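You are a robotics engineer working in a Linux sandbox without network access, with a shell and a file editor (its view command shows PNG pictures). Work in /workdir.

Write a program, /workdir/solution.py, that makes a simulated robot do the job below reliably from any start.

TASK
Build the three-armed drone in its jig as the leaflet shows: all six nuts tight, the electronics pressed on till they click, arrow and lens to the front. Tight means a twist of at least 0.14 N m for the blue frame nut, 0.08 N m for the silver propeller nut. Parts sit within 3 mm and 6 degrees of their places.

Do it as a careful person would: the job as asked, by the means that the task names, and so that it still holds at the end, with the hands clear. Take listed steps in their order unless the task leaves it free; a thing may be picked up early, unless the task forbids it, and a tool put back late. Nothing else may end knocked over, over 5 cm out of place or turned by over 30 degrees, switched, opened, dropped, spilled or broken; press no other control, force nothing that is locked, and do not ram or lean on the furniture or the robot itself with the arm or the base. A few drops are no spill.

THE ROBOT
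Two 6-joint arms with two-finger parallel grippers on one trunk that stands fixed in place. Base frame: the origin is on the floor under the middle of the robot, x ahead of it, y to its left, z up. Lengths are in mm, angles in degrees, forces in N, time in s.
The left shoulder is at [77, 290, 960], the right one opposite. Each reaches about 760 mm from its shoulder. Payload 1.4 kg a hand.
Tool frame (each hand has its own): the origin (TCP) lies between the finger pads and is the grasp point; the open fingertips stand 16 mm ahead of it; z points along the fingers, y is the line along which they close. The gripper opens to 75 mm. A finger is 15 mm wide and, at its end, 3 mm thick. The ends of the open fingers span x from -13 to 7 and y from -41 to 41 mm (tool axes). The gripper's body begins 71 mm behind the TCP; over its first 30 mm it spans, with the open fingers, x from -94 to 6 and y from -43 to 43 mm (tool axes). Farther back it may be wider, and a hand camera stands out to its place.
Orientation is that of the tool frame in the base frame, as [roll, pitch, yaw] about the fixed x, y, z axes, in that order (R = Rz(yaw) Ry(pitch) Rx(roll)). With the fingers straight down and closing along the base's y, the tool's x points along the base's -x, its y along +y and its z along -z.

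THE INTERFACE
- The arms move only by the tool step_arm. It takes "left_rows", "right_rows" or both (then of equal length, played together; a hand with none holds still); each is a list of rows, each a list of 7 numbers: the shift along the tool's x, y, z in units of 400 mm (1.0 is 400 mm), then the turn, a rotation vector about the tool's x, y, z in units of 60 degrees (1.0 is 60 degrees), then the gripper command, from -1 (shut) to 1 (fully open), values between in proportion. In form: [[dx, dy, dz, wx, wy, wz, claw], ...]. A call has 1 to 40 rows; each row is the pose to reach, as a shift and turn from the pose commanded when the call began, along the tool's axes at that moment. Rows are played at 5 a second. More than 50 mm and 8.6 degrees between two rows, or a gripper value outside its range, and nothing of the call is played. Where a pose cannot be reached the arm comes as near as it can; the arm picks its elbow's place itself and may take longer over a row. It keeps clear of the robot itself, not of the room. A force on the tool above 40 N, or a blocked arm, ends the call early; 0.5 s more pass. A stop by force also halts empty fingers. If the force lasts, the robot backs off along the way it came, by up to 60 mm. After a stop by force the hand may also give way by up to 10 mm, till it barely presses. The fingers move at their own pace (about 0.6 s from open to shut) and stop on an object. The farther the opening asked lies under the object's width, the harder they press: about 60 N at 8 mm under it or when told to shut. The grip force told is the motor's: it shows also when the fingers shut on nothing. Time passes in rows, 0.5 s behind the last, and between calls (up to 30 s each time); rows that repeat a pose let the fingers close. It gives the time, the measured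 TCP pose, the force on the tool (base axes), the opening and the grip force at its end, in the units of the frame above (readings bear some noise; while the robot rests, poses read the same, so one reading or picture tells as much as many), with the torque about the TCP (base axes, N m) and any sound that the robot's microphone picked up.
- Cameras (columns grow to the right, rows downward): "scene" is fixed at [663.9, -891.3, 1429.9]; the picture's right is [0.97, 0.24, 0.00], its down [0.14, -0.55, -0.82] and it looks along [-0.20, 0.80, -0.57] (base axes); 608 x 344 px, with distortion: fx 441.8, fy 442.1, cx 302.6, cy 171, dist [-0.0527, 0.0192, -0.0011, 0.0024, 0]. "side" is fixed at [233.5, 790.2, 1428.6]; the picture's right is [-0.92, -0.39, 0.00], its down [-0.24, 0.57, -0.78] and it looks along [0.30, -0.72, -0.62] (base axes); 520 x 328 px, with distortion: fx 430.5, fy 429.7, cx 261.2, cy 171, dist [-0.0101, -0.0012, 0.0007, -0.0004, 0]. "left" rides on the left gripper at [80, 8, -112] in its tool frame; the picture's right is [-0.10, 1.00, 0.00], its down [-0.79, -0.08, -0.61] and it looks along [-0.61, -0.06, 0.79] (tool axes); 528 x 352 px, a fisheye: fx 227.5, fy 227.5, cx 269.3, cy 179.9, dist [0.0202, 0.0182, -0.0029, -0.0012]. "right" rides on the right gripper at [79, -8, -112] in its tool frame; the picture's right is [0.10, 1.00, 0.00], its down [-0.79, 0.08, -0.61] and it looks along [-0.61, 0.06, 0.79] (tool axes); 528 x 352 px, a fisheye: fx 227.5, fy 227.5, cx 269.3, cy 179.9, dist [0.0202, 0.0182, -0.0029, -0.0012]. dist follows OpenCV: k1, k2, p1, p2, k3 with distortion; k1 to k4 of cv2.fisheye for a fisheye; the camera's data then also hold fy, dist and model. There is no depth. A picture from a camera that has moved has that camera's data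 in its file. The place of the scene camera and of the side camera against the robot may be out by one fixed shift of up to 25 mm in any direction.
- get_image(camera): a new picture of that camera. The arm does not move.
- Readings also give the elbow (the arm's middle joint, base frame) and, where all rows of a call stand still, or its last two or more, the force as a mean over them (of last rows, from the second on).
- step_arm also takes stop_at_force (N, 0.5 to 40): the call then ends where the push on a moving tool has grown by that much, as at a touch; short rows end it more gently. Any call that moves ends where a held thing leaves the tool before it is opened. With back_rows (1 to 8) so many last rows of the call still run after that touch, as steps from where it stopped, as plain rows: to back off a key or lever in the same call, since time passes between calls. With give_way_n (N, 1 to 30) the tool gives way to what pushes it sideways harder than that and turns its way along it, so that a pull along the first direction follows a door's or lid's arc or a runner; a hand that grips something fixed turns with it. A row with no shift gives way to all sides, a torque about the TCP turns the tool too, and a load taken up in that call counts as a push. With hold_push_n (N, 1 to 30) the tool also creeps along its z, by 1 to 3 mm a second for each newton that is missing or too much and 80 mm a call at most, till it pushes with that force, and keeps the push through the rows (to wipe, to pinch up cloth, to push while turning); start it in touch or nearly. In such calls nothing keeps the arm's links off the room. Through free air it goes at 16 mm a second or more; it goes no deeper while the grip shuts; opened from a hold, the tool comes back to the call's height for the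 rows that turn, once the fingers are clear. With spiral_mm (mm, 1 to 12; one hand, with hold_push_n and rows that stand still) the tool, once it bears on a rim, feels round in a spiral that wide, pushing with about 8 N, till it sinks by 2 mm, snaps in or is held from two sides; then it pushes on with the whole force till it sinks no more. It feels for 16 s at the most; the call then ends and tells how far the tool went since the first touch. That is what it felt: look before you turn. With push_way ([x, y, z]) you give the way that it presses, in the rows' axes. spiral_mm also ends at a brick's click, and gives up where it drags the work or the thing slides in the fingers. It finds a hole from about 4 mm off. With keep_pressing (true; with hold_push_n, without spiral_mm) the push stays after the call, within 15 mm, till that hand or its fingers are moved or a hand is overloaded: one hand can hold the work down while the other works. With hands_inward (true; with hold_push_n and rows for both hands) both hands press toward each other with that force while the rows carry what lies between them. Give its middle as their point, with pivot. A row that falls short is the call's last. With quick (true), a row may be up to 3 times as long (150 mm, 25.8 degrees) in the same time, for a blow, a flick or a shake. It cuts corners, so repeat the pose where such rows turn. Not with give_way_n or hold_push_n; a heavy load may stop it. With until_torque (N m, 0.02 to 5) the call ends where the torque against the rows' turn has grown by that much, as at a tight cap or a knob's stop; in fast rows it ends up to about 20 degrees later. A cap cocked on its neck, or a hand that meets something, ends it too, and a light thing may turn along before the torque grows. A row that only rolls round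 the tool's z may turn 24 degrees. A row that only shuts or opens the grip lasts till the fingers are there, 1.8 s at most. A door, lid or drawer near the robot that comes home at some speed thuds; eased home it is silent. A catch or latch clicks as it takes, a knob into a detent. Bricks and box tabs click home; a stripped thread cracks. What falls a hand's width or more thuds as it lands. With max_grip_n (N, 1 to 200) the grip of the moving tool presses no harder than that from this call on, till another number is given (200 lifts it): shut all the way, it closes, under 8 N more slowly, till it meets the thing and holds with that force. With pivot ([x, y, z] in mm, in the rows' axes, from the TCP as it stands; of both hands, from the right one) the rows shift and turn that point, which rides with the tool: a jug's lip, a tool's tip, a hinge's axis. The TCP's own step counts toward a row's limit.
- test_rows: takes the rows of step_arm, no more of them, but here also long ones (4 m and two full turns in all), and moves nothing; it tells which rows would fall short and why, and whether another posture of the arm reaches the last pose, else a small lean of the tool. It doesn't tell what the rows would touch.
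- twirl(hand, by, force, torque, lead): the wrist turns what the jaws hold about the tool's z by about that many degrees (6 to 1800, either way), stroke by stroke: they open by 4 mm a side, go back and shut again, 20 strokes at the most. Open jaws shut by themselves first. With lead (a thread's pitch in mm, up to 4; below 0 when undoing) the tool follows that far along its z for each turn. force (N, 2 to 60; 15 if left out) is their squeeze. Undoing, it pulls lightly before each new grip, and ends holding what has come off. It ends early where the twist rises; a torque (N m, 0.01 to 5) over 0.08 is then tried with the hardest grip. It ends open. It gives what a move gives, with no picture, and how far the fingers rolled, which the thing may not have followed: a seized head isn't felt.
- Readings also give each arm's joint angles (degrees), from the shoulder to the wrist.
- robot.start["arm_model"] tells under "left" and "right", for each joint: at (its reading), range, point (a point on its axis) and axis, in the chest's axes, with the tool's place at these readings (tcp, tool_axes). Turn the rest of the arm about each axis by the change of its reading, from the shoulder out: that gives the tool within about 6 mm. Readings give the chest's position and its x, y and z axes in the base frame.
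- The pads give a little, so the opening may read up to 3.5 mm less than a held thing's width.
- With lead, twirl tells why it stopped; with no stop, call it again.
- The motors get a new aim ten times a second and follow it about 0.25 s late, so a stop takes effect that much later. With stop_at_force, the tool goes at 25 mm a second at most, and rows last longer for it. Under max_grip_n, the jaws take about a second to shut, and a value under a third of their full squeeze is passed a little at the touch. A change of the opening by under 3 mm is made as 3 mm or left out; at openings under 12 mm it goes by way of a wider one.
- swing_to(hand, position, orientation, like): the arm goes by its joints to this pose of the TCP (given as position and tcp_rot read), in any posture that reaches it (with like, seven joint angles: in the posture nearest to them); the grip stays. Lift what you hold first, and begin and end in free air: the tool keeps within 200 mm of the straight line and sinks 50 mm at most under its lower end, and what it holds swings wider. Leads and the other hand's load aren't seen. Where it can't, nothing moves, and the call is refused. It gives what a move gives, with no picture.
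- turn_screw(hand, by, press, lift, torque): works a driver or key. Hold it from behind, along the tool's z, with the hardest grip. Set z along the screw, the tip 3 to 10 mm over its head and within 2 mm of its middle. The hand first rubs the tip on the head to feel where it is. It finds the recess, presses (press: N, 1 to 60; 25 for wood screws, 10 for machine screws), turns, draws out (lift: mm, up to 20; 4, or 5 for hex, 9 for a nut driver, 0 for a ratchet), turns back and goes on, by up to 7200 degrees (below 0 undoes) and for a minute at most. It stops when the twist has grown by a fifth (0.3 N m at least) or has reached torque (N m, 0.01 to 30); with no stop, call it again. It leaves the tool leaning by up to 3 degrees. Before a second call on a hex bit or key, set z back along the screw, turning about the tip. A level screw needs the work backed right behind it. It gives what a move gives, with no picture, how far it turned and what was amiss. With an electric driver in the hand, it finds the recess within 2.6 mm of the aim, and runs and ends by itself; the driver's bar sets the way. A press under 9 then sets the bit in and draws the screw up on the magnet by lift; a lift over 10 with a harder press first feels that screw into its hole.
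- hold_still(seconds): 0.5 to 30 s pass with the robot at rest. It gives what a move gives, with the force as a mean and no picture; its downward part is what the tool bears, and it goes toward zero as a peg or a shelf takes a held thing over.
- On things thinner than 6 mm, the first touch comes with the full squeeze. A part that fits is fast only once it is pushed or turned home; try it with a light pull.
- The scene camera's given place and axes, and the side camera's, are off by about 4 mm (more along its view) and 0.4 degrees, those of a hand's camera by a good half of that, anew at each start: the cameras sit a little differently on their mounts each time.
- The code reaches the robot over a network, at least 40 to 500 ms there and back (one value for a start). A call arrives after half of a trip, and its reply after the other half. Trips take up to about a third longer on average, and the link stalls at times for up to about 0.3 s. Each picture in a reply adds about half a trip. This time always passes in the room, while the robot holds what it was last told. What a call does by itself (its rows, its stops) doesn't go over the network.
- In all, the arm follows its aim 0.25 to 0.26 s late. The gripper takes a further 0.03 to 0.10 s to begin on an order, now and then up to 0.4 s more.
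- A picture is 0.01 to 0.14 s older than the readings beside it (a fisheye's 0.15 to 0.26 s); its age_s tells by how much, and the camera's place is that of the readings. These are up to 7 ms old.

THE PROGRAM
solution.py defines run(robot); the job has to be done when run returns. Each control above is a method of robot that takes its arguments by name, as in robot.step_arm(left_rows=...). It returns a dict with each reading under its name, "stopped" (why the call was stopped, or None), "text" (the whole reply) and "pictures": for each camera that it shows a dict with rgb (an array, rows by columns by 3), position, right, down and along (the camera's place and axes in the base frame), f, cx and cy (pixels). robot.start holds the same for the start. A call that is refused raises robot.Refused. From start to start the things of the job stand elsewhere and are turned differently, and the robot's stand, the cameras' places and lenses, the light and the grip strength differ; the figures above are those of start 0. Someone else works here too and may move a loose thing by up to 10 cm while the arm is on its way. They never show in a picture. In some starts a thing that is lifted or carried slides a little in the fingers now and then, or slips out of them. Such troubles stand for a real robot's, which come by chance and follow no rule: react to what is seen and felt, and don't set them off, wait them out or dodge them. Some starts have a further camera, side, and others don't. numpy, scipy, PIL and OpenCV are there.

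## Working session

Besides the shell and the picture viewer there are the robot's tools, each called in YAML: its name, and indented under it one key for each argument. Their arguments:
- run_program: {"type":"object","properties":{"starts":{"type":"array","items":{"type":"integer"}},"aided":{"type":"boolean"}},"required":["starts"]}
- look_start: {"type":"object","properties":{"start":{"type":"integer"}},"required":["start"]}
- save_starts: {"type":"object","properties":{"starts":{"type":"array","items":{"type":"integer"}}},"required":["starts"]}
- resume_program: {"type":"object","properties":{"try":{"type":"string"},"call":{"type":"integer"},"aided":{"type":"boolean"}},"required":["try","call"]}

Start 0 reads:
t: 0.0
left_position: [304.6, 141.2, 1012.1]
left_tcp_rot: [179.8, 0.4, 180.0]
left_ft_force: [0.1, 1.2, -0.3]
left_wrist_torque: [-0.02, 0.02, -0.01]
left_gripper_width: 74.9
left_grasp_force: 0.0
left_joint angles: [29.0, 12.8, 0.0, 82.9, 84.1, 90.4, 29.1]
left_elbow: [128.8, 262.0, 1216.8]
right_position: [254.0, -473.6, 1005.7]
right_tcp_rot: [-179.0, -0.2, 179.8]
right_ft_force: [0.8, 0.4, -0.2]
right_wrist_torque: [0.01, 0.01, 0.0]
right_gripper_width: 74.9
right_grasp_force: 0.1
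right_joint angles: [-35.5, 4.7, 0.0, 93.9, 81.0, 90.9, -35.4]
right_elbow: [94.0, -324.0, 1223.1]
chest position: [0.0, 0.1, 960.0]
chest axes: [[1.0, -0.0004, 0.0], [0.0004, 1.0, 0.0], [0.0, 0.0, 1.0]]
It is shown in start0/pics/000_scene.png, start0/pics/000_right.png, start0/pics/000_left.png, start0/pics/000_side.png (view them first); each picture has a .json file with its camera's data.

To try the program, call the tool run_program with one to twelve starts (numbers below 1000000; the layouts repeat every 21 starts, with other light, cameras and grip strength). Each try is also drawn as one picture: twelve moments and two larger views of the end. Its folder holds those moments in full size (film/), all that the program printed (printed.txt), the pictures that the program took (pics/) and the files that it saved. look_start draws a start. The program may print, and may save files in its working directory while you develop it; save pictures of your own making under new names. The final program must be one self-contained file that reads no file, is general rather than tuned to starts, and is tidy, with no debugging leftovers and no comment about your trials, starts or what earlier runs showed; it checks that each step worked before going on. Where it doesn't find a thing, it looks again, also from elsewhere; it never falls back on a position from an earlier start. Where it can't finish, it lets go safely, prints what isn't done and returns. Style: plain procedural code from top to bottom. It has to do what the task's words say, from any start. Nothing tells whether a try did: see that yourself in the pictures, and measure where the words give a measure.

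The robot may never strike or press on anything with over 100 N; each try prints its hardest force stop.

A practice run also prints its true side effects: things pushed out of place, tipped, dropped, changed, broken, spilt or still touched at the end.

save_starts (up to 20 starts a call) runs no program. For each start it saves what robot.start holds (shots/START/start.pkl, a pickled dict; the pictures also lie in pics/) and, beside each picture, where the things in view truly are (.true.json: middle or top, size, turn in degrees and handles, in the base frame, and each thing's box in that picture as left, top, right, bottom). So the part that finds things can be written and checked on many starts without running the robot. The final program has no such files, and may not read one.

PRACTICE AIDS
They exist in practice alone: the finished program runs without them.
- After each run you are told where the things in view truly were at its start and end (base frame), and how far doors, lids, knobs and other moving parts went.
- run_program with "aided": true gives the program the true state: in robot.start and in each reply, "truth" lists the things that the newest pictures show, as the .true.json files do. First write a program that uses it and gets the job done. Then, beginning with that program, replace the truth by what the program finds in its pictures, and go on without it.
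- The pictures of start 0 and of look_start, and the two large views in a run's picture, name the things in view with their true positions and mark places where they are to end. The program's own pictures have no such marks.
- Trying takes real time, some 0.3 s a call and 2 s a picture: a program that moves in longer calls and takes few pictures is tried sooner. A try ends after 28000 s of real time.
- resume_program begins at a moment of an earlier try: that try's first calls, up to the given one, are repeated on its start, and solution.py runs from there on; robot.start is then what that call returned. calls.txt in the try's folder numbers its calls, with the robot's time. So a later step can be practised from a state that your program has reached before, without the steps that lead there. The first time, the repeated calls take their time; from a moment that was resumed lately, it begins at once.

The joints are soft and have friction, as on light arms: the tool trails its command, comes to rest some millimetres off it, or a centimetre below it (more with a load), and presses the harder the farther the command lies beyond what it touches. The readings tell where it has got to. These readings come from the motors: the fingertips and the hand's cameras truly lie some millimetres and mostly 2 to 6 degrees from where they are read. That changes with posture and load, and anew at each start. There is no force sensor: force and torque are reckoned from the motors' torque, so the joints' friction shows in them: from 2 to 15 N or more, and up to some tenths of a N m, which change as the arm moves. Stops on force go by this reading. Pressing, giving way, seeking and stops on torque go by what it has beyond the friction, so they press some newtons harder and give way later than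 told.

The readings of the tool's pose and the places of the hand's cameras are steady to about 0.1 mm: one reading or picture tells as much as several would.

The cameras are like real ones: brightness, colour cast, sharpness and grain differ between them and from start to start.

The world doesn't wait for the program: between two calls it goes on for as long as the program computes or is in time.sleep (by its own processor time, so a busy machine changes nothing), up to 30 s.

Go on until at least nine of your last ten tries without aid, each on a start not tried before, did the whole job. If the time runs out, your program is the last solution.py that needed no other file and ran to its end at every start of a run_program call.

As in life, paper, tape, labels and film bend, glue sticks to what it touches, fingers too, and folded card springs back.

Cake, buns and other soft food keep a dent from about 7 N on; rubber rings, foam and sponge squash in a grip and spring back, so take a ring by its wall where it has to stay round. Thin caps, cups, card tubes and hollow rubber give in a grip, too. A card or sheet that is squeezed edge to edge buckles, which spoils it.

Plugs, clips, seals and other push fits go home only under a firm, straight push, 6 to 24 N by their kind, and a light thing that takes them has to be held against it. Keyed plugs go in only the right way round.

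```bash
cd /workdir; ls -laR . | head -60; nproc; free -g; python3 -c "import cv2, scipy, numpy; print(cv2.__version__, scipy.__version__, numpy.__version__)"
```

```text
.:
total 16
drwxr-xr-x  4 agent agent 4096 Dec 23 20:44 .
drwxr-xr-x 22 root  root  4096 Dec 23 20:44 ..
drwxr-xr-x  2 agent agent 4096 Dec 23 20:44 pics
drwxr-xr-x  3 agent agent 4096 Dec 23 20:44 start0

./pics:
total 8
drwxr-xr-x 2 agent agent 4096 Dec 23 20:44 .
drwxr-xr-x 4 agent agent 4096 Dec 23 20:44 ..

./start0:
total 12
drwxr-xr-x 3 agent agent 4096 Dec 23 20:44 .
drwxr-xr-x 4 agent agent 4096 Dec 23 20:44 ..
drwxr-xr-x 2 agent agent 4096 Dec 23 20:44 pics

./start0/pics:
total 1180
drwxr-xr-x 2 agent agent   4096 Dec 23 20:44 .
drwxr-xr-x 3 agent agent   4096 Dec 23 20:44 ..
-rw-r--r-- 1 agent agent    274 Jan  1  1970 000_left.json
-rw-r--r-- 1 agent agent 281812 Jan  1  1970 000_left.png
-rw-r--r-- 1 agent agent    275 Jan  1  1970 000_right.json
-rw-r--r-- 1 agent agent 291837 Jan  1  1970 000_right.png
-rw-r--r-- 1 agent agent    274 Jan  1  1970 000_scene.json
-rw-r--r-- 1 agent agent 353799 Jan  1  1970 000_scene.png
-rw-r--r-- 1 agent agent    276 Jan  1  1970 000_side.json
-rw-r--r-- 1 agent agent 248150 Jan  1  1970 000_side.png
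2
               total        used        free      shared  buff/cache   available
Mem:               3           0           3           0           0           3
Swap:              0           0           0
4.12.0 1.16.1 2.3.5
```

View /workdir/start0/pics/000_scene.png

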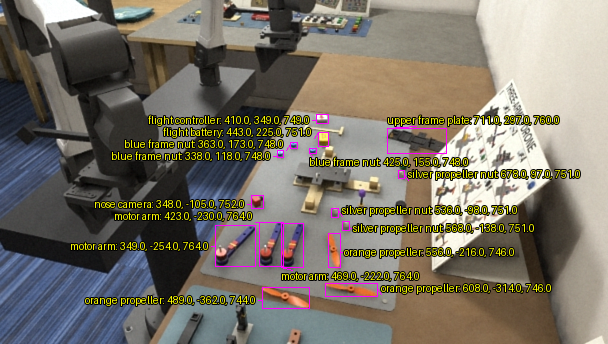

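View /workdir/start0/pics/000_right.png

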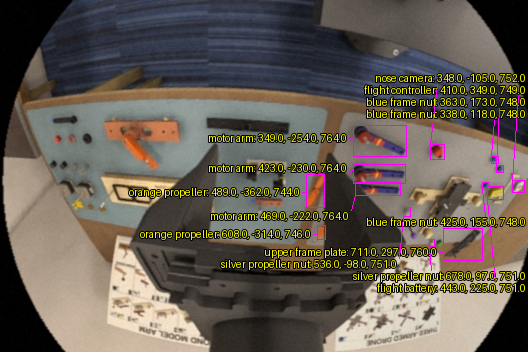

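View /workdir/start0/pics/000_left.png

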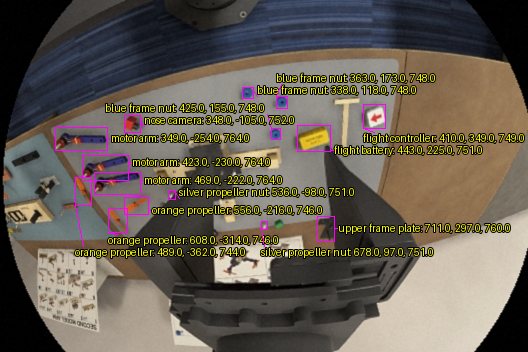

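View /workdir/start0/pics/000_side.png

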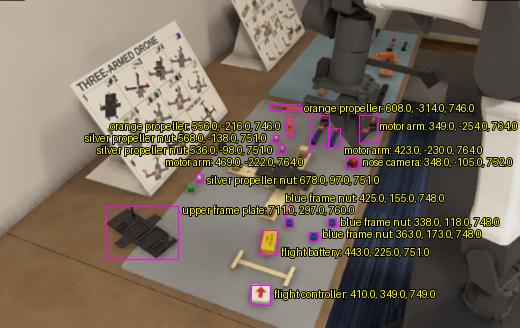

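save_starts:
  starts: [0,1,2,3,4,5,6,7,8,9,10,11,12,13,14,15,16,17,18,19]

```text
shots/0: start.pkl, pics/000_scene.true.json, pics/000_right.true.json, pics/000_left.true.json, pics/000_side.true.json
shots/1: start.pkl, pics/000_scene.true.json, pics/000_right.true.json, pics/000_left.true.json, pics/000_side.true.json
shots/2: start.pkl, pics/000_scene.true.json, pics/000_right.true.json, pics/000_left.true.json, pics/000_side.true.json
shots/3: start.pkl, pics/000_scene.true.json, pics/000_right.true.json, pics/000_left.true.json, pics/000_side.true.json
shots/4: start.pkl, pics/000_scene.true.json, pics/000_right.true.json, pics/000_left.true.json, pics/000_side.true.json
shots/5: start.pkl, pics/000_scene.true.json, pics/000_right.true.json, pics/000_left.true.json, pics/000_side.true.json
shots/6: start.pkl, pics/000_scene.true.json, pics/000_right.true.json, pics/000_left.true.json, pics/000_side.true.json
shots/7: start.pkl, pics/000_scene.true.json, pics/000_right.true.json, pics/000_left.true.json, pics/000_side.true.json
shots/8: start.pkl, pics/000_scene.true.json, pics/000_right.true.json, pics/000_left.true.json, pics/000_side.true.json
shots/9: start.pkl, pics/000_scene.true.json, pics/000_right.true.json, pics/000_left.true.json, pics/000_side.true.json
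shots/10: start.pkl, pics/000_scene.true.json, pics/000_right.true.json, pics/000_left.true.json, pics/000_side.true.json
shots/11: start.pkl, pics/000_scene.true.json, pics/000_right.true.json, pics/000_left.true.json, pics/000_side.true.json
shots/12: start.pkl, pics/000_scene.true.json, pics/000_right.true.json, pics/000_left.true.json, pics/000_side.true.json
shots/13: start.pkl, pics/000_scene.true.json, pics/000_right.true.json, pics/000_left.true.json, pics/000_side.true.json
shots/14: start.pkl, pics/000_scene.true.json, pics/000_right.true.json, pics/000_left.true.json, pics/000_side.true.json
shots/15: start.pkl, pics/000_scene.true.json, pics/000_right.true.json, pics/000_left.true.json, pics/000_side.true.json
shots/16: start.pkl, pics/000_scene.true.json, pics/000_right.true.json, pics/000_left.true.json, pics/000_side.true.json
shots/17: start.pkl, pics/000_scene.true.json, pics/000_right.true.json, pics/000_left.true.json, pics/000_side.true.json
shots/18: start.pkl, pics/000_scene.true.json, pics/000_right.true.json, pics/000_left.true.json, pics/000_side.true.json
shots/19: start.pkl, pics/000_scene.true.json, pics/000_right.true.json, pics/000_left.true.json, pics/000_side.true.json
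```

```bash
cd /workdir; cat start0/pics/*.json; ls -R shots | head -40; cat shots/0/pics/*scene.true.json
```

```text
{"position": [224.5, 149.3, 1123.9], "right": [0.0973, 0.9952, 0.0041], "down": [0.7834, -0.0791, 0.6164], "along": [0.6138, -0.0568, -0.7874], "f": 227.5, "cx": 269.3, "cy": 179.9, "fy": 227.5, "dist": [0.0202, 0.0182, -0.0029, -0.0012], "model": "fisheye", "age_s": 0.226}{"position": [174.4, -479.8, 1117.9], "right": [-0.0952, 0.9953, -0.0178], "down": [0.7903, 0.0863, 0.6067], "along": [0.6054, 0.0437, -0.7947], "f": 227.5, "cx": 269.3, "cy": 179.9, "fy": 227.5, "dist": [0.0202, 0.0182, -0.0029, -0.0012], "model": "fisheye", "age_s": 0.234}{"position": [663.9, -891.3, 1429.9], "right": [0.9706, 0.2407, 0.0], "down": [0.1369, -0.5521, -0.8224], "along": [-0.198, 0.7983, -0.5689], "f": 441.8, "cx": 302.6, "cy": 171.0, "fy": 442.1, "dist": [-0.0527, 0.0192, -0.0011, 0.0024, 0], "model": "radial", "age_s": 0.098}{"position": [233.5, 790.2, 1428.6], "right": [-0.9216, -0.3882, 0.0], "down": [-0.2405, 0.571, -0.7849], "along": [0.3047, -0.7234, -0.6196], "f": 430.5, "cx": 261.2, "cy": 171.0, "fy": 429.7, "dist": [-0.0101, -0.0012, 0.0007, -0.0004, 0], "model": "radial", "age_s": 0.079}shots:
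0
1
10
11
12
13
14
15
16
17
18
19
2
3
4
5
6
7
8
9

shots/0:
pics
start.pkl

shots/0/pics:
000_left.json
000_left.png
000_left.true.json
000_right.json
000_right.png
000_right.true.json
000_scene.json
000_scene.png
000_scene.true.json
000_side.json
000_side.png
000_side.true.json

{"time_s": 0.0, "things": [{"name": "motor arm", "centre": [349.0, -254.0, 764.0], "size": [128.0, 27.0, 44.0], "yaw": -105.0, "tilt": 0, "foot_top_z": [742.0, 786.0], "box": [215, 225, 255, 266]}, {"name": "orange propeller", "centre": [556.0, -216.0, 746.0], "size": [101.0, 14.0, 8.0], "yaw": 111.0, "tilt": 0, "foot_top_z": [742.0, 750.0], "box": [328, 233, 340, 267]}, {"name": "motor arm", "centre": [423.0, -230.0, 764.0], "size": [128.0, 27.0, 44.0], "yaw": -88.0, "tilt": 0, "foot_top_z": [742.0, 786.0], "box": [259, 222, 283, 266]}, {"name": "orange propeller", "centre": [608.0, -314.0, 746.0], "size": [101.0, 14.0, 8.0], "yaw": -2.0, "tilt": 0, "foot_top_z": [742.0, 750.0], "box": [325, 283, 377, 296]}, {"name": "motor arm", "centre": [469.0, -222.0, 764.0], "size": [128.0, 27.0, 44.0], "yaw": -90.0, "tilt": 0, "foot_top_z": [742.0, 786.0], "box": [281, 223, 303, 267]}, {"name": "orange propeller", "centre": [489.0, -362.0, 744.0], "size": [101.0, 14.0, 8.0], "yaw": -12.0, "tilt": 0, "foot_top_z": [740.0, 748.0], "box": [262, 287, 309, 308]}, {"name": "upper frame plate", "centre": [711.0, 297.0, 760.0], "size": [112.0, 166.0, 36.0], "yaw": -105.0, "tilt": 1, "foot_top_z": [740.0, 780.0], "box": [387, 128, 446, 153]}, {"name": "blue frame nut", "centre": [425.0, 155.0, 748.0], "size": [18.0, 18.0, 12.0], "yaw": -6.0, "tilt": 0, "foot_top_z": [742.0, 754.0], "box": [309, 148, 316, 153]}, {"name": "blue frame nut", "centre": [338.0, 118.0, 748.0], "size": [18.0, 18.0, 12.0], "yaw": -95.0, "tilt":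 0, "foot_top_z": [742.0, 754.0], "box": [277, 150, 283, 157]}, {"name": "blue frame nut", "centre": [363.0, 173.0, 748.0], "size": [18.0, 18.0, 12.0], "yaw": -94.0, "tilt": 0, "foot_top_z": [742.0, 754.0], "box": [290, 142, 297, 148]}, {"name": "silver propeller nut", "centre": [536.0, -98.0, 751.0], "size": [16.0, 16.0, 19.0], "yaw": -99.0, "tilt": 0, "foot_top_z": [742.0, 761.0], "box": [331, 208, 338, 217]}, {"name": "silver propeller nut", "centre": [568.0, -138.0, 751.0], "size": [16.0, 16.0, 19.0], "yaw": 36.0, "tilt": 0, "foot_top_z": [742.0, 761.0], "box": [342, 221, 349, 230]}, {"name": "silver propeller nut", "centre": [678.0, 97.0, 751.0], "size": [16.0, 16.0, 19.0], "yaw": 160.0, "tilt": 0, "foot_top_z": [742.0, 761.0], "box": [398, 170, 404, 178]}, {"name": "flight controller", "centre": [410.0, 349.0, 749.0], "size": [34.0, 34.0, 14.0], "yaw": 18.0, "tilt": 0, "foot_top_z": [742.0, 756.0], "box": [316, 114, 328, 123]}, {"name": "flight battery", "centre": [443.0, 225.0, 751.0], "size": [54.0, 28.0, 18.0], "yaw": -77.0, "tilt": 0, "foot_top_z": [742.0, 760.0], "box": [318, 132, 328, 146]}, {"name": "nose camera", "centre": [348.0, -105.0, 752.0], "size": [19.0, 26.0, 21.0], "yaw": 141.0, "tilt": 0, "foot_top_z": [742.0, 763.0], "box": [251, 195, 263, 208]}]}
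```

```bash
cd /workdir; python3 -c "
import pickle
s=pickle.load(open('shots/0/start.pkl','rb'))
for k,v in s.items():
    if k=='pictures':
        for c,p in v.items(): print(c,{a:(b if a!='rgb' else b.shape) for a,b in p.items()})
    else: print(k,v)
"
python3 -c "
import cv2
for c in ['scene','side','left','right']:
    im=cv2.imread(f'shots/0/pics/000_{c}.png')
    cv2.imwrite(f'/tmp/{c}.png',cv2.resize(im,None,fx=3,fy=3,interpolation=cv2.INTER_CUBIC))
"
```

```text
stopped None
text t: 0.0
left_position: [304.6, 141.2, 1012.1]
left_tcp_rot: [179.8, 0.4, 180.0]
left_ft_force: [0.1, 1.2, -0.3]
left_wrist_torque: [-0.02, 0.02, -0.01]
left_gripper_width: 74.9
left_grasp_force: 0.0
left_joint angles: [29.0, 12.8, 0.0, 82.9, 84.1, 90.4, 29.1]
left_elbow: [128.8, 262.0, 1216.8]
right_position: [254.0, -473.6, 1005.7]
right_tcp_rot: [-179.0, -0.2, 179.8]
right_ft_force: [0.8, 0.4, -0.2]
right_wrist_torque: [0.01, 0.01, 0.0]
right_gripper_width: 74.9
right_grasp_force: 0.1
right_joint angles: [-35.5, 4.7, 0.0, 93.9, 81.0, 90.9, -35.4]
right_elbow: [94.0, -324.0, 1223.1]
chest position: [0.0, 0.1, 960.0]
chest axes: [[1.0, -0.0004, 0.0], [0.0004, 1.0, 0.0], [0.0, 0.0, 1.0]]
t 0.0
left_position [304.6, 141.2, 1012.1]
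left_tcp_rot [179.8, 0.4, 180.0]
left_ft_force [0.1, 1.2, -0.3]
left_wrist_torque [-0.02, 0.02, -0.01]
left_gripper_width 74.9
left_grasp_force 0.0
left_joint angles [29.0, 12.8, 0.0, 82.9, 84.1, 90.4, 29.1]
left_elbow [128.8, 262.0, 1216.8]
right_position [254.0, -473.6, 1005.7]
right_tcp_rot [-179.0, -0.2, 179.8]
right_ft_force [0.8, 0.4, -0.2]
right_wrist_torque [0.01, 0.01, 0.0]
right_gripper_width 74.9
right_grasp_force 0.1
right_joint angles [-35.5, 4.7, 0.0, 93.9, 81.0, 90.9, -35.4]
right_elbow [94.0, -324.0, 1223.1]
chest position [0.0, 0.1, 960.0]
chest axes [[1.0, -0.0004, 0.0], [0.0004, 1.0, 0.0], [0.0, 0.0, 1.0]]
scene {'position': array([ 663.9, -891.3, 1429.9]), 'right': array([0.9706, 0.2407, 0.    ]), 'down': array([ 0.1369, -0.5521, -0.8224]), 'along': array([-0.198 ,  0.7983, -0.5689]), 'f': 441.8, 'cx': 302.6, 'cy': 171.0, 'fy': 442.1, 'dist': array([-0.0527,  0.0192, -0.0011,  0.0024,  0.    ]), 'model': 'radial', 'age_s': 0.098, 'rgb': (344, 608, 3)}
right {'position': array([ 174.4, -479.8, 1117.9]), 'right': array([-0.0952,  0.9953, -0.0178]), 'down': array([0.7903, 0.0863, 0.6067]), 'along': array([ 0.6054,  0.0437, -0.7947]), 'f': 227.5, 'cx': 269.3, 'cy': 179.9, 'fy': 227.5, 'dist': array([ 0.0202,  0.0182, -0.0029, -0.0012]), 'model': 'fisheye', 'age_s': 0.234, 'rgb': (352, 528, 3)}
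left {'position': array([ 224.5,  149.3, 1123.9]), 'right': array([0.0973, 0.9952, 0.0041]), 'down': array([ 0.7834, -0.0791,  0.6164]), 'along': array([ 0.6138, -0.0568, -0.7874]), 'f': 227.5, 'cx': 269.3, 'cy': 179.9, 'fy': 227.5, 'dist': array([ 0.0202,  0.0182, -0.0029, -0.0012]), 'model': 'fisheye', 'age_s': 0.226, 'rgb': (352, 528, 3)}
side {'position': array([ 233.5,  790.2, 1428.6]), 'right': array([-0.9216, -0.3882,  0.    ]), 'down': array([-0.2405,  0.571 , -0.7849]), 'along': array([ 0.3047, -0.7234, -0.6196]), 'f': 430.5, 'cx': 261.2, 'cy': 171.0, 'fy': 429.7, 'dist': array([-0.0101, -0.0012,  0.0007, -0.0004,  0.    ]), 'model': 'radial', 'age_s': 0.079, 'rgb': (328, 520, 3)}
arm_model {'left': {'at': [29.02, 12.77, 0.0, 82.92, 84.05, 90.43, 29.06], 'range': [[-148.0, 173.0], [-88.0, 118.0], [0.0, 0.0], [2.0, 175.0], [-88.0, 88.0], [2.0, 178.0], [-118.0, 118.0]], 'point': [[60.0, 300.0, -40.9], [77.5, 290.3, 0.0], [77.5, 290.3, 0.0], [128.5, 262.0, 257.5], [346.9, 140.8, 292.9], [381.7, 121.5, 219.0], [347.5, 140.8, 183.6]], 'axis': [[0.0, 0.0, -1.0], [0.4852, 0.8744, 0.0], [0.0, 0.0, 0.0], [0.4852, 0.8744, 0.0], [0.4852, 0.8744, 0.0], [0.8744, -0.4852, 0.0044], [-0.0075, -0.0044, 1.0]], 'slides': [False, False, False, False, False, False, False], 'tcp': [304.4, 141.3, 52.2], 'tool_axes': [[-1.0, -0.0006, -0.0075], [-0.0006, 1.0, 0.0044], [0.0075, 0.0044, -1.0]]}, 'right': {'at': [-35.54, 4.71, 0.0, 93.91, 80.96, 90.94, -35.41], 'range': [[-148.0, 173.0], [-88.0, 118.0], [0.0, 0.0], [2.0, 175.0], [-88.0, 88.0], [2.0, 178.0], [-118.0, 118.0]], 'point': [[60.0, -300.0, -40.9], [76.3, -311.6, 0.0], [76.3, -311.6, 0.0], [93.9, -324.2, 263.1], [298.4, -470.2, 285.7], [330.9, -493.5, 212.0], [298.7, -471.2, 176.4]], 'axis': [[0.0, 0.0, 1.0], [0.5813, 0.8137, 0.0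], [0.0, 0.0, 0.0], [0.5813, 0.8137, 0.0], [0.5813, 0.8137, 0.0], [-0.8137, 0.5813, -0.0074], [-0.0035, -0.0176, -0.9998]], 'slides': [False, False, False, False, False, False, False], 'tcp': [254.2, -473.4, 45.6], 'tool_axes': [[-1.0, 0.0023, 0.0035], [0.0022, 0.9998, -0.0176], [-0.0035, -0.0176, -0.9998]]}}
```

View /tmp/scene.png

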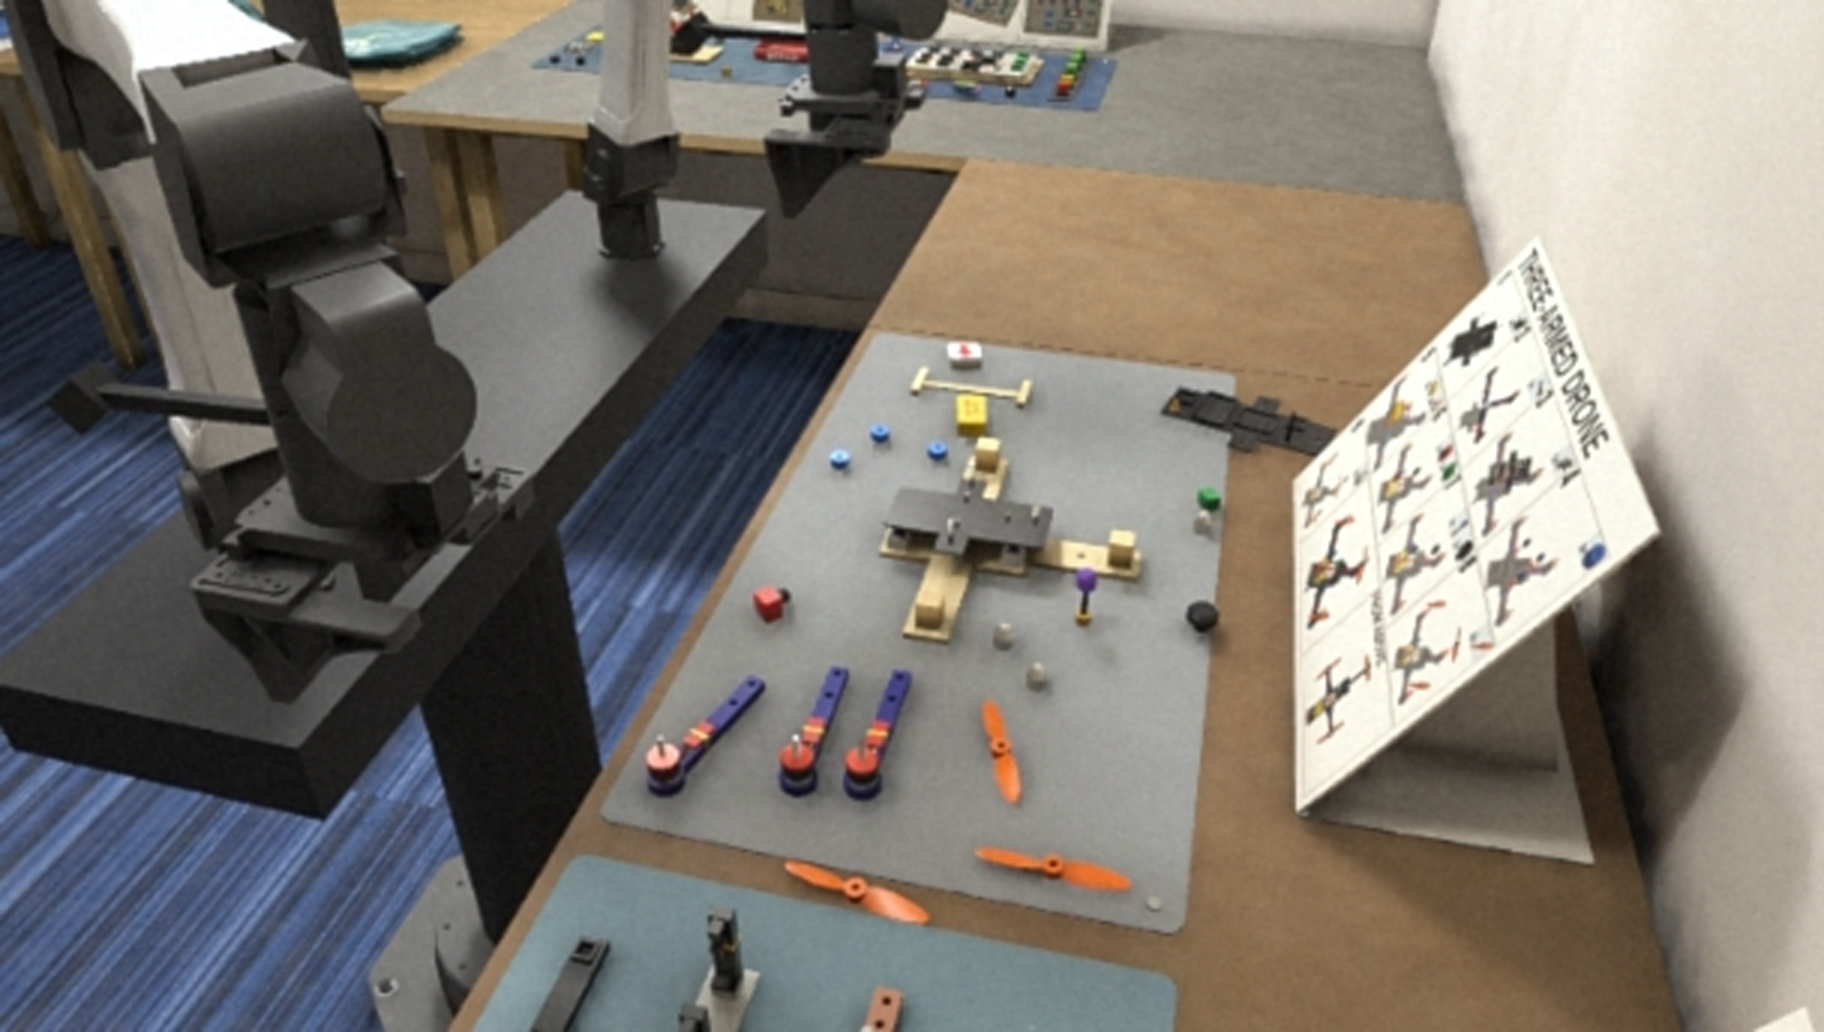

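View /tmp/side.png

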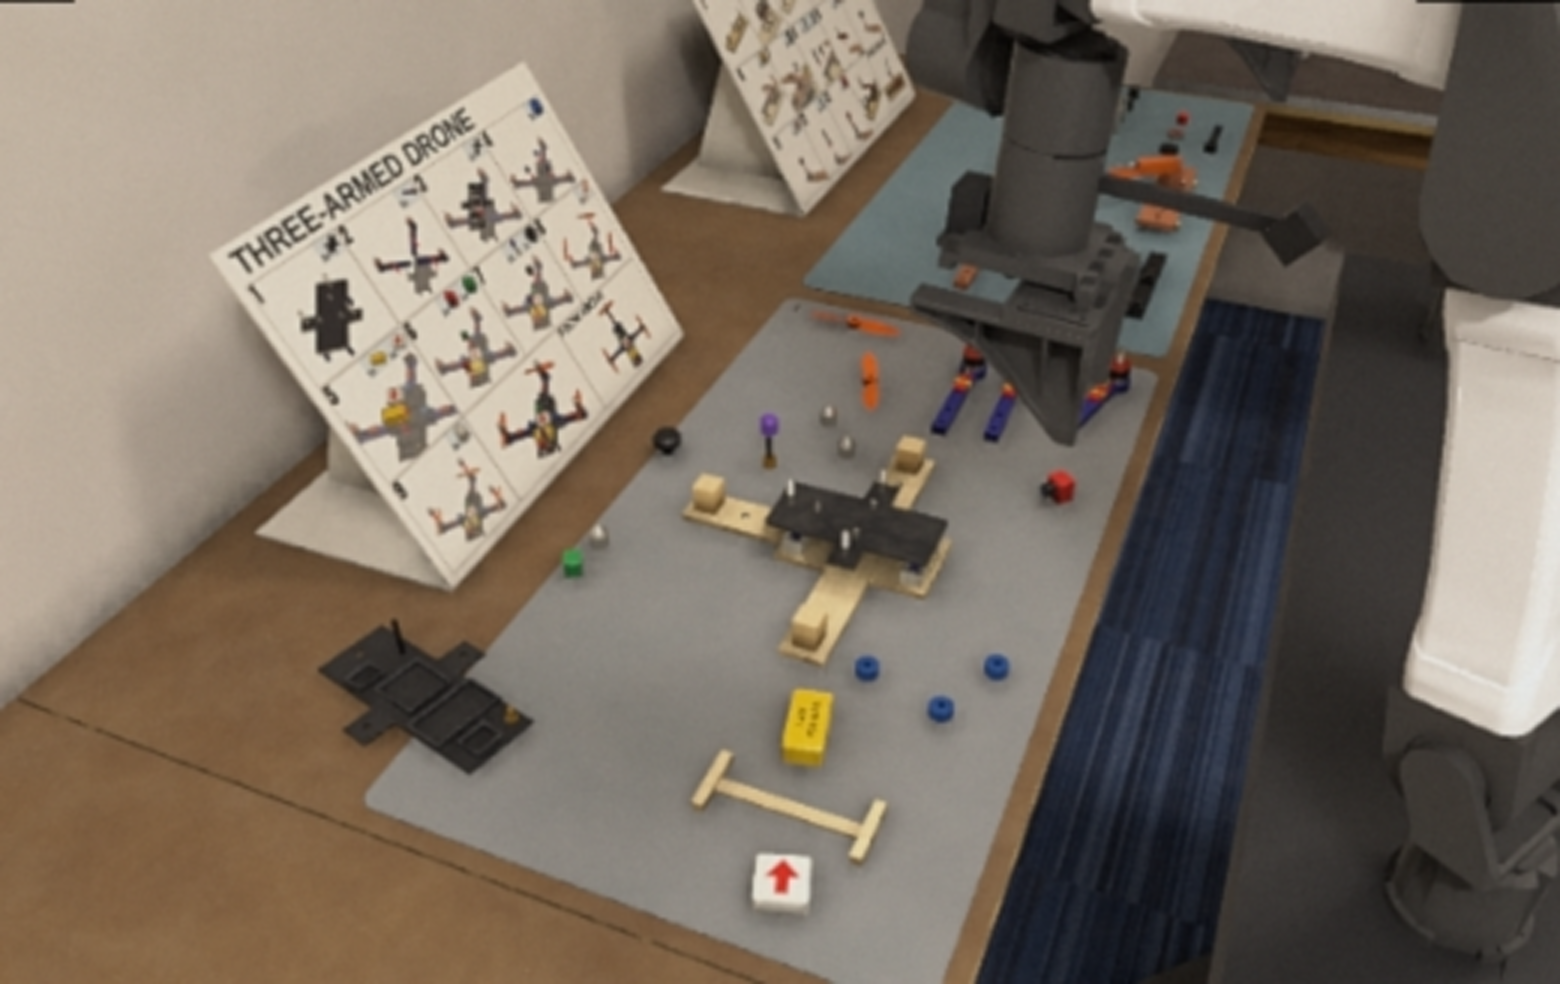

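```bash
cd /workdir; python3 -c "
import json,glob,collections
for s in range(20):
    seen={}
    cams=[]
    for f in sorted(glob.glob(f'shots/{s}/pics/*.true.json')):
        d=json.load(open(f))
        cams.append((f.split('_')[-1][:-10],len(d['things'])))
        for t in d['things']:
            seen[(t['name'],tuple(t['centre']))]=t
    print(s,cams,dict(collections.Counter(k[0] for k in seen)))
"
python3 -c "
import cv2,numpy as np
for k in range(2):
    ims=[cv2.resize(cv2.imread(f'shots/{s}/pics/000_scene.png'),(608,344)) for s in range(k*9+1,k*9+10)]
    cv2.imwrite(f'/tmp/m{k}.png',np.vstack([np.hstack(ims[i*3:i*3+3]) for i in range(3)]))
for s in range(20):
    print(s,[cv2.imread(f'shots/{s}/pics/000_{c}.png').shape for c in ['scene','left','right','side']])
"
```

```text
0 [('left', 16), ('right', 16), ('scene', 16), ('side', 16)] {'motor arm': 3, 'orange propeller': 3, 'upper frame plate': 1, 'blue frame nut': 3, 'silver propeller nut': 3, 'flight controller': 1, 'flight battery': 1, 'nose camera': 1}
1 [('left', 16), ('right', 16), ('scene', 16), ('side', 16)] {'motor arm': 3, 'orange propeller': 3, 'upper frame plate': 1, 'blue frame nut': 3, 'silver propeller nut': 3, 'flight controller': 1, 'flight battery': 1, 'nose camera': 1}
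2 [('left', 16), ('right', 16), ('scene', 16), ('side', 16)] {'motor arm': 3, 'orange propeller': 3, 'upper frame plate': 1, 'blue frame nut': 3, 'silver propeller nut': 3, 'flight controller': 1, 'flight battery': 1, 'nose camera': 1}
3 [('left', 16), ('right', 16), ('scene', 16), ('side', 16)] {'motor arm': 3, 'orange propeller': 3, 'upper frame plate': 1, 'blue frame nut': 3, 'silver propeller nut': 3, 'flight controller': 1, 'flight battery': 1, 'nose camera': 1}
4 [('left', 16), ('right', 16), ('scene', 16), ('side', 16)] {'motor arm': 3, 'orange propeller': 3, 'upper frame plate': 1, 'blue frame nut': 3, 'silver propeller nut': 3, 'flight controller': 1, 'flight battery': 1, 'nose camera': 1}
5 [('left', 16), ('right', 16), ('scene', 16), ('side', 16)] {'motor arm': 3, 'orange propeller': 3, 'upper frame plate': 1, 'blue frame nut': 3, 'silver propeller nut': 3, 'flight controller': 1, 'flight battery': 1, 'nose camera': 1}
6 [('left', 16), ('right', 16), ('scene', 16), ('side', 16)] {'motor arm': 3, 'orange propeller': 3, 'upper frame plate': 1, 'blue frame nut': 3, 'silver propeller nut': 3, 'flight controller': 1, 'flight battery': 1, 'nose camera': 1}
7 [('left', 16), ('right', 16), ('scene', 16), ('side', 16)] {'motor arm': 3, 'orange propeller': 3, 'upper frame plate': 1, 'blue frame nut': 3, 'silver propeller nut': 3, 'flight controller': 1, 'flight battery': 1, 'nose camera': 1}
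8 [('left', 16), ('right', 16), ('scene', 16), ('side', 16)] {'motor arm': 3, 'orange propeller': 3, 'upper frame plate': 1, 'blue frame nut': 3, 'silver propeller nut': 3, 'flight controller': 1, 'flight battery': 1, 'nose camera': 1}
9 [('left', 16), ('right', 16), ('scene', 16), ('side', 16)] {'motor arm': 3, 'orange propeller': 3, 'upper frame plate': 1, 'blue frame nut': 3, 'silver propeller nut': 3, 'flight controller': 1, 'flight battery': 1, 'nose camera': 1}
10 [('left', 16), ('right', 16), ('scene', 16), ('side', 16)] {'motor arm': 3, 'orange propeller': 3, 'upper frame plate': 1, 'blue frame nut': 3, 'silver propeller nut': 3, 'flight controller': 1, 'flight battery': 1, 'nose camera': 1}
11 [('left', 16), ('right', 16), ('scene', 16), ('side', 16)] {'motor arm': 3, 'orange propeller': 3, 'upper frame plate': 1, 'blue frame nut': 3, 'silver propeller nut': 3, 'flight controller': 1, 'flight battery': 1, 'nose camera': 1}
12 [('left', 16), ('right', 16), ('scene', 16), ('side', 16)] {'motor arm': 3, 'orange propeller': 3, 'upper frame plate': 1, 'blue frame nut': 3, 'silver propeller nut': 3, 'flight controller': 1, 'flight battery': 1, 'nose camera': 1}
13 [('left', 16), ('right', 16), ('scene', 16), ('side', 16)] {'motor arm': 3, 'orange propeller': 3, 'upper frame plate': 1, 'blue frame nut': 3, 'silver propeller nut': 3, 'flight controller': 1, 'flight battery': 1, 'nose camera': 1}
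14 [('left', 16), ('right', 16), ('scene', 16), ('side', 16)] {'motor arm': 3, 'orange propeller': 3, 'upper frame plate': 1, 'blue frame nut': 3, 'silver propeller nut': 3, 'flight controller': 1, 'flight battery': 1, 'nose camera': 1}
15 [('left', 16), ('right', 16), ('scene', 16), ('side', 16)] {'motor arm': 3, 'orange propeller': 3, 'upper frame plate': 1, 'blue frame nut': 3, 'silver propeller nut': 3, 'flight controller': 1, 'flight battery': 1, 'nose camera': 1}
16 [('left', 16), ('right', 16), ('scene', 16), ('side', 16)] {'motor arm': 3, 'orange propeller': 3, 'upper frame plate': 1, 'blue frame nut': 3, 'silver propeller nut': 3, 'flight controller': 1, 'flight battery': 1, 'nose camera': 1}
17 [('left', 16), ('right', 16), ('scene', 16), ('side', 16)] {'motor arm': 3, 'orange propeller': 3, 'upper frame plate': 1, 'blue frame nut': 3, 'silver propeller nut': 3, 'flight controller': 1, 'flight battery': 1, 'nose camera': 1}
18 [('left', 16), ('right', 16), ('scene', 16), ('side', 16)] {'motor arm': 3, 'orange propeller': 3, 'upper frame plate': 1, 'blue frame nut': 3, 'silver propeller nut': 3, 'flight controller': 1, 'flight battery': 1, 'nose camera': 1}
19 [('left', 16), ('right', 16), ('scene', 16), ('side', 16)] {'motor arm': 3, 'orange propeller': 3, 'upper frame plate': 1, 'blue frame nut': 3, 'silver propeller nut': 3, 'flight controller': 1, 'flight battery': 1, 'nose camera': 1}
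0 [(344, 608, 3), (352, 528, 3), (352, 528, 3), (328, 520, 3)]
1 [(344, 608, 3), (352, 528, 3), (352, 528, 3), (328, 520, 3)]
2 [(344, 608, 3), (352, 528, 3), (352, 528, 3), (328, 520, 3)]
3 [(344, 608, 3), (352, 528, 3), (352, 528, 3), (328, 520, 3)]
4 [(344, 608, 3), (352, 528, 3), (352, 528, 3), (328, 520, 3)]
5 [(344, 608, 3), (352, 528, 3), (352, 528, 3), (328, 520, 3)]
6 [(344, 608, 3), (352, 528, 3), (352, 528, 3), (328, 520, 3)]
7 [(344, 608, 3), (352, 528, 3), (352, 528, 3), (328, 520, 3)]
8 [(344, 608, 3), (352, 528, 3), (352, 528, 3), (328, 520, 3)]
9 [(344, 608, 3), (352, 528, 3), (352, 528, 3), (328, 520, 3)]
10 [(344, 608, 3), (352, 528, 3), (352, 528, 3), (328, 520, 3)]
11 [(344, 608, 3), (352, 528, 3), (352, 528, 3), (328, 520, 3)]
12 [(344, 608, 3), (352, 528, 3), (352, 528, 3), (328, 520, 3)]
13 [(344, 608, 3), (352, 528, 3), (352, 528, 3), (328, 520, 3)]
14 [(344, 608, 3), (352, 528, 3), (352, 528, 3), (328, 520, 3)]
15 [(344, 608, 3), (352, 528, 3), (352, 528, 3), (328, 520, 3)]
16 [(344, 608, 3), (352, 528, 3), (352, 528, 3), (328, 520, 3)]
17 [(344, 608, 3), (352, 528, 3), (352, 528, 3), (328, 520, 3)]
18 [(344, 608, 3), (352, 528, 3), (352, 528, 3), (328, 520, 3)]
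19 [(344, 608, 3), (352, 528, 3), (352, 528, 3), (328, 520, 3)]
```

View /tmp/m0.png

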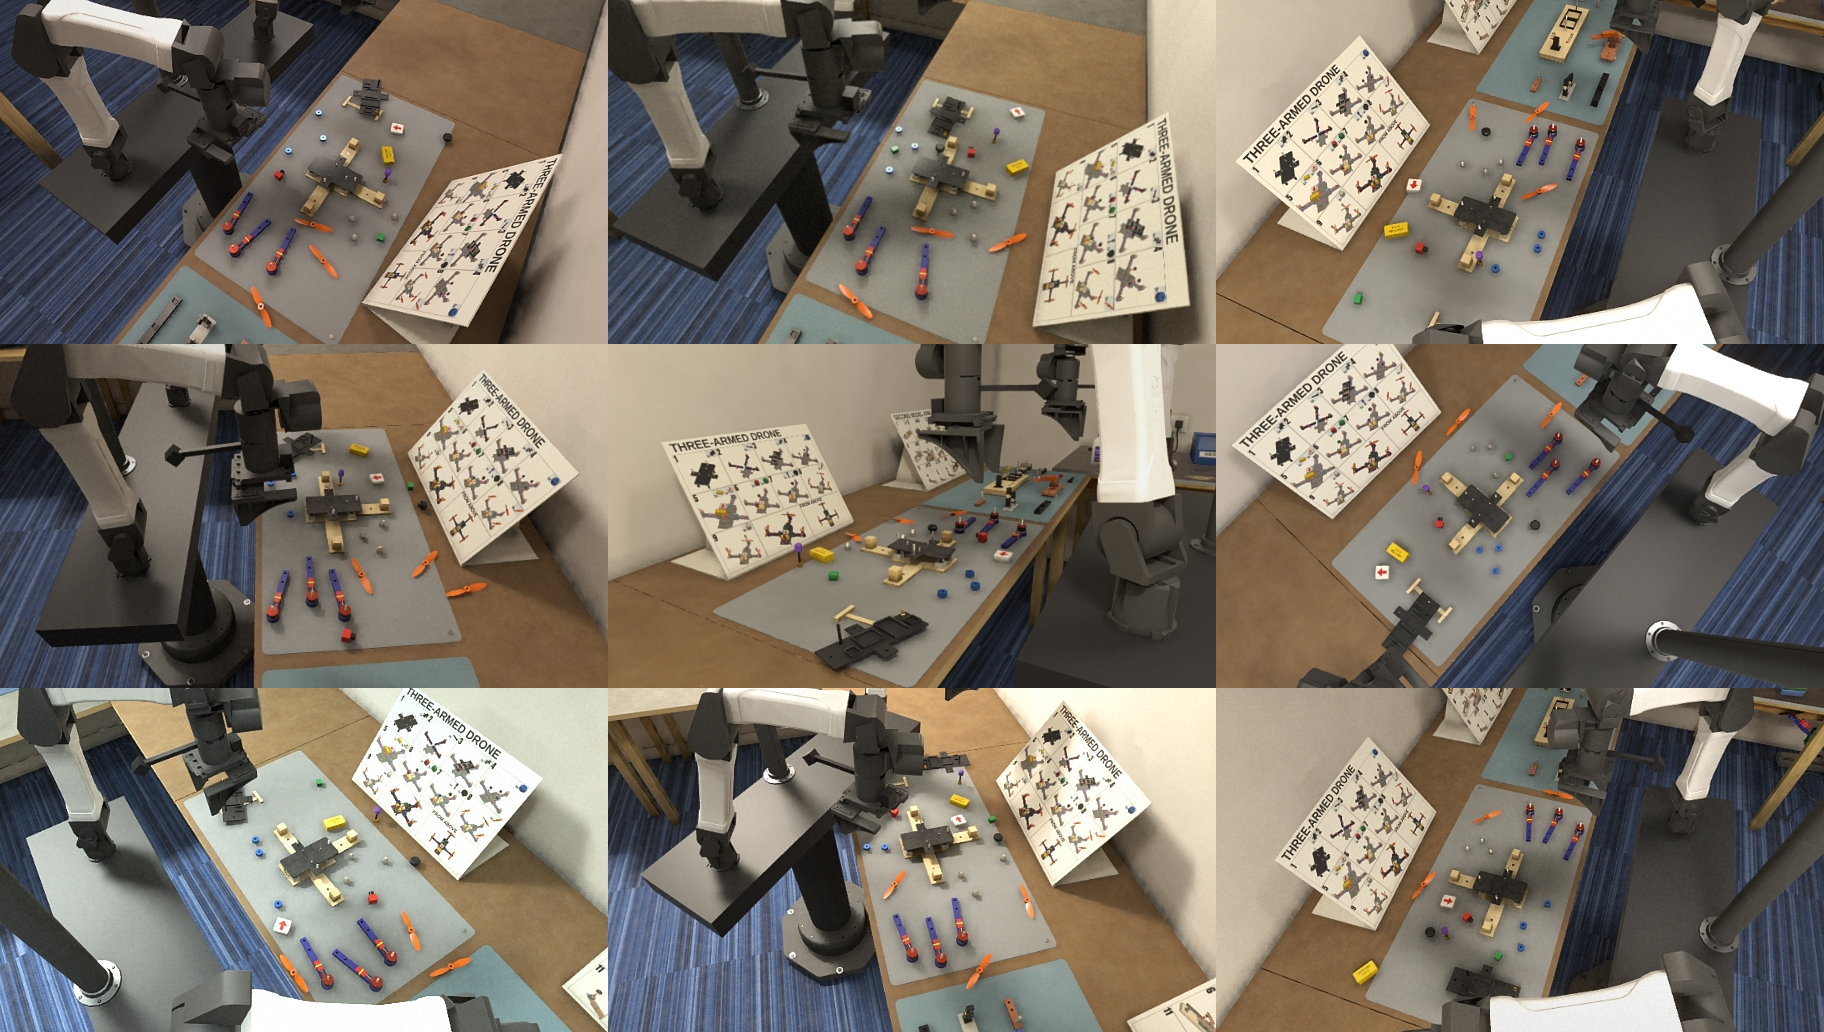

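View /tmp/m1.png

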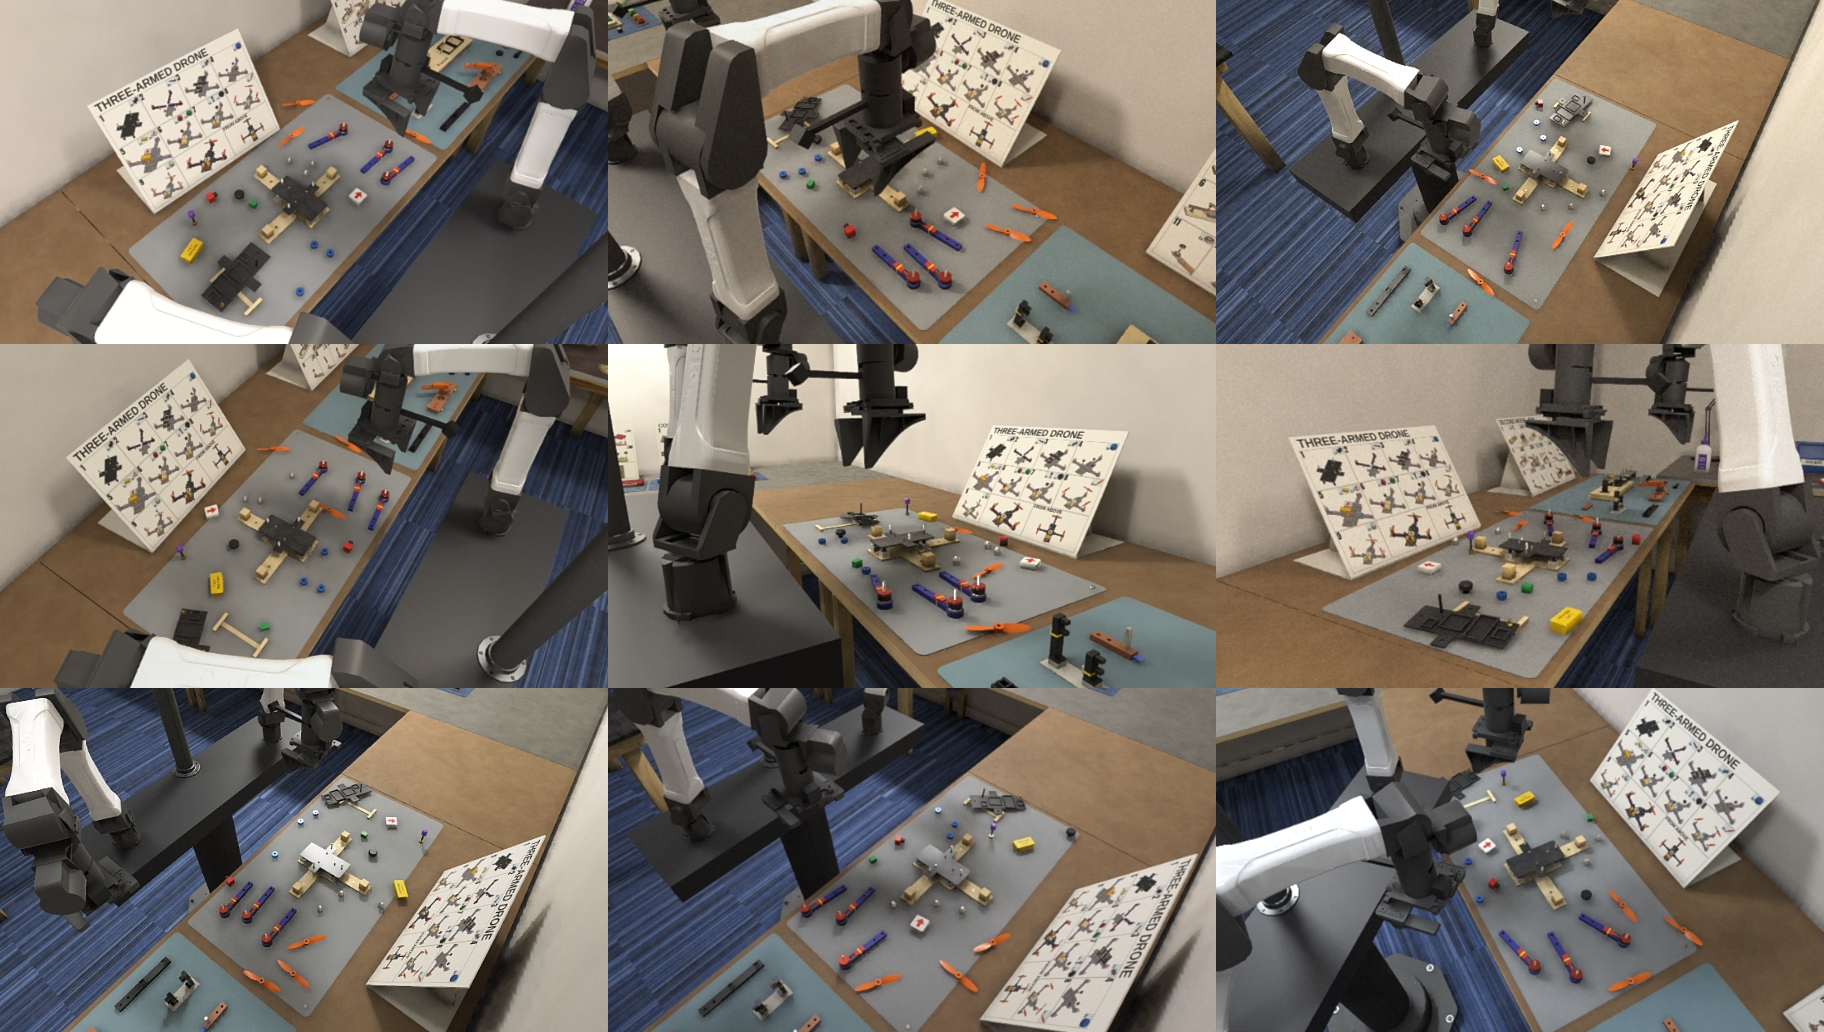

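look_start:
  start: 1

```text
t: 0.0
left_position: [284.2, 429.6, 979.6]
left_tcp_rot: [179.2, -0.1, -179.9]
left_ft_force: [0.4, -0.6, -0.1]
left_wrist_torque: [0.02, 0.0, -0.01]
left_gripper_width: 75.1
left_grasp_force: 0.0
left_joint angles: [-25.4, 5.3, 0.0, 99.2, 75.3, 90.8, -25.3]
left_elbow: [100.0, 318.9, 1223.0]
right_position: [288.8, -167.1, 980.4]
right_tcp_rot: [179.7, -0.2, 179.9]
right_ft_force: [0.1, 0.0, 0.5]
right_wrist_torque: [-0.01, -0.03, 0.01]
right_gripper_width: 75.1
right_grasp_force: 0.1
right_joint angles: [25.8, 6.8, 0.0, 97.3, 75.9, 89.7, 25.9]
right_elbow: [106.1, -277.9, 1222.1]
chest position: [-0.0, -0.1, 959.9]
chest axes: [[1.0, -0.0004, 0.0], [0.0004, 1.0, 0.0], [0.0, 0.0, 1.0]]
pictures: runs/002_start1/pics/000_scene.png, runs/002_start1/pics/000_right.png, runs/002_start1/pics/000_left.png, runs/002_start1/pics/000_side.png
```

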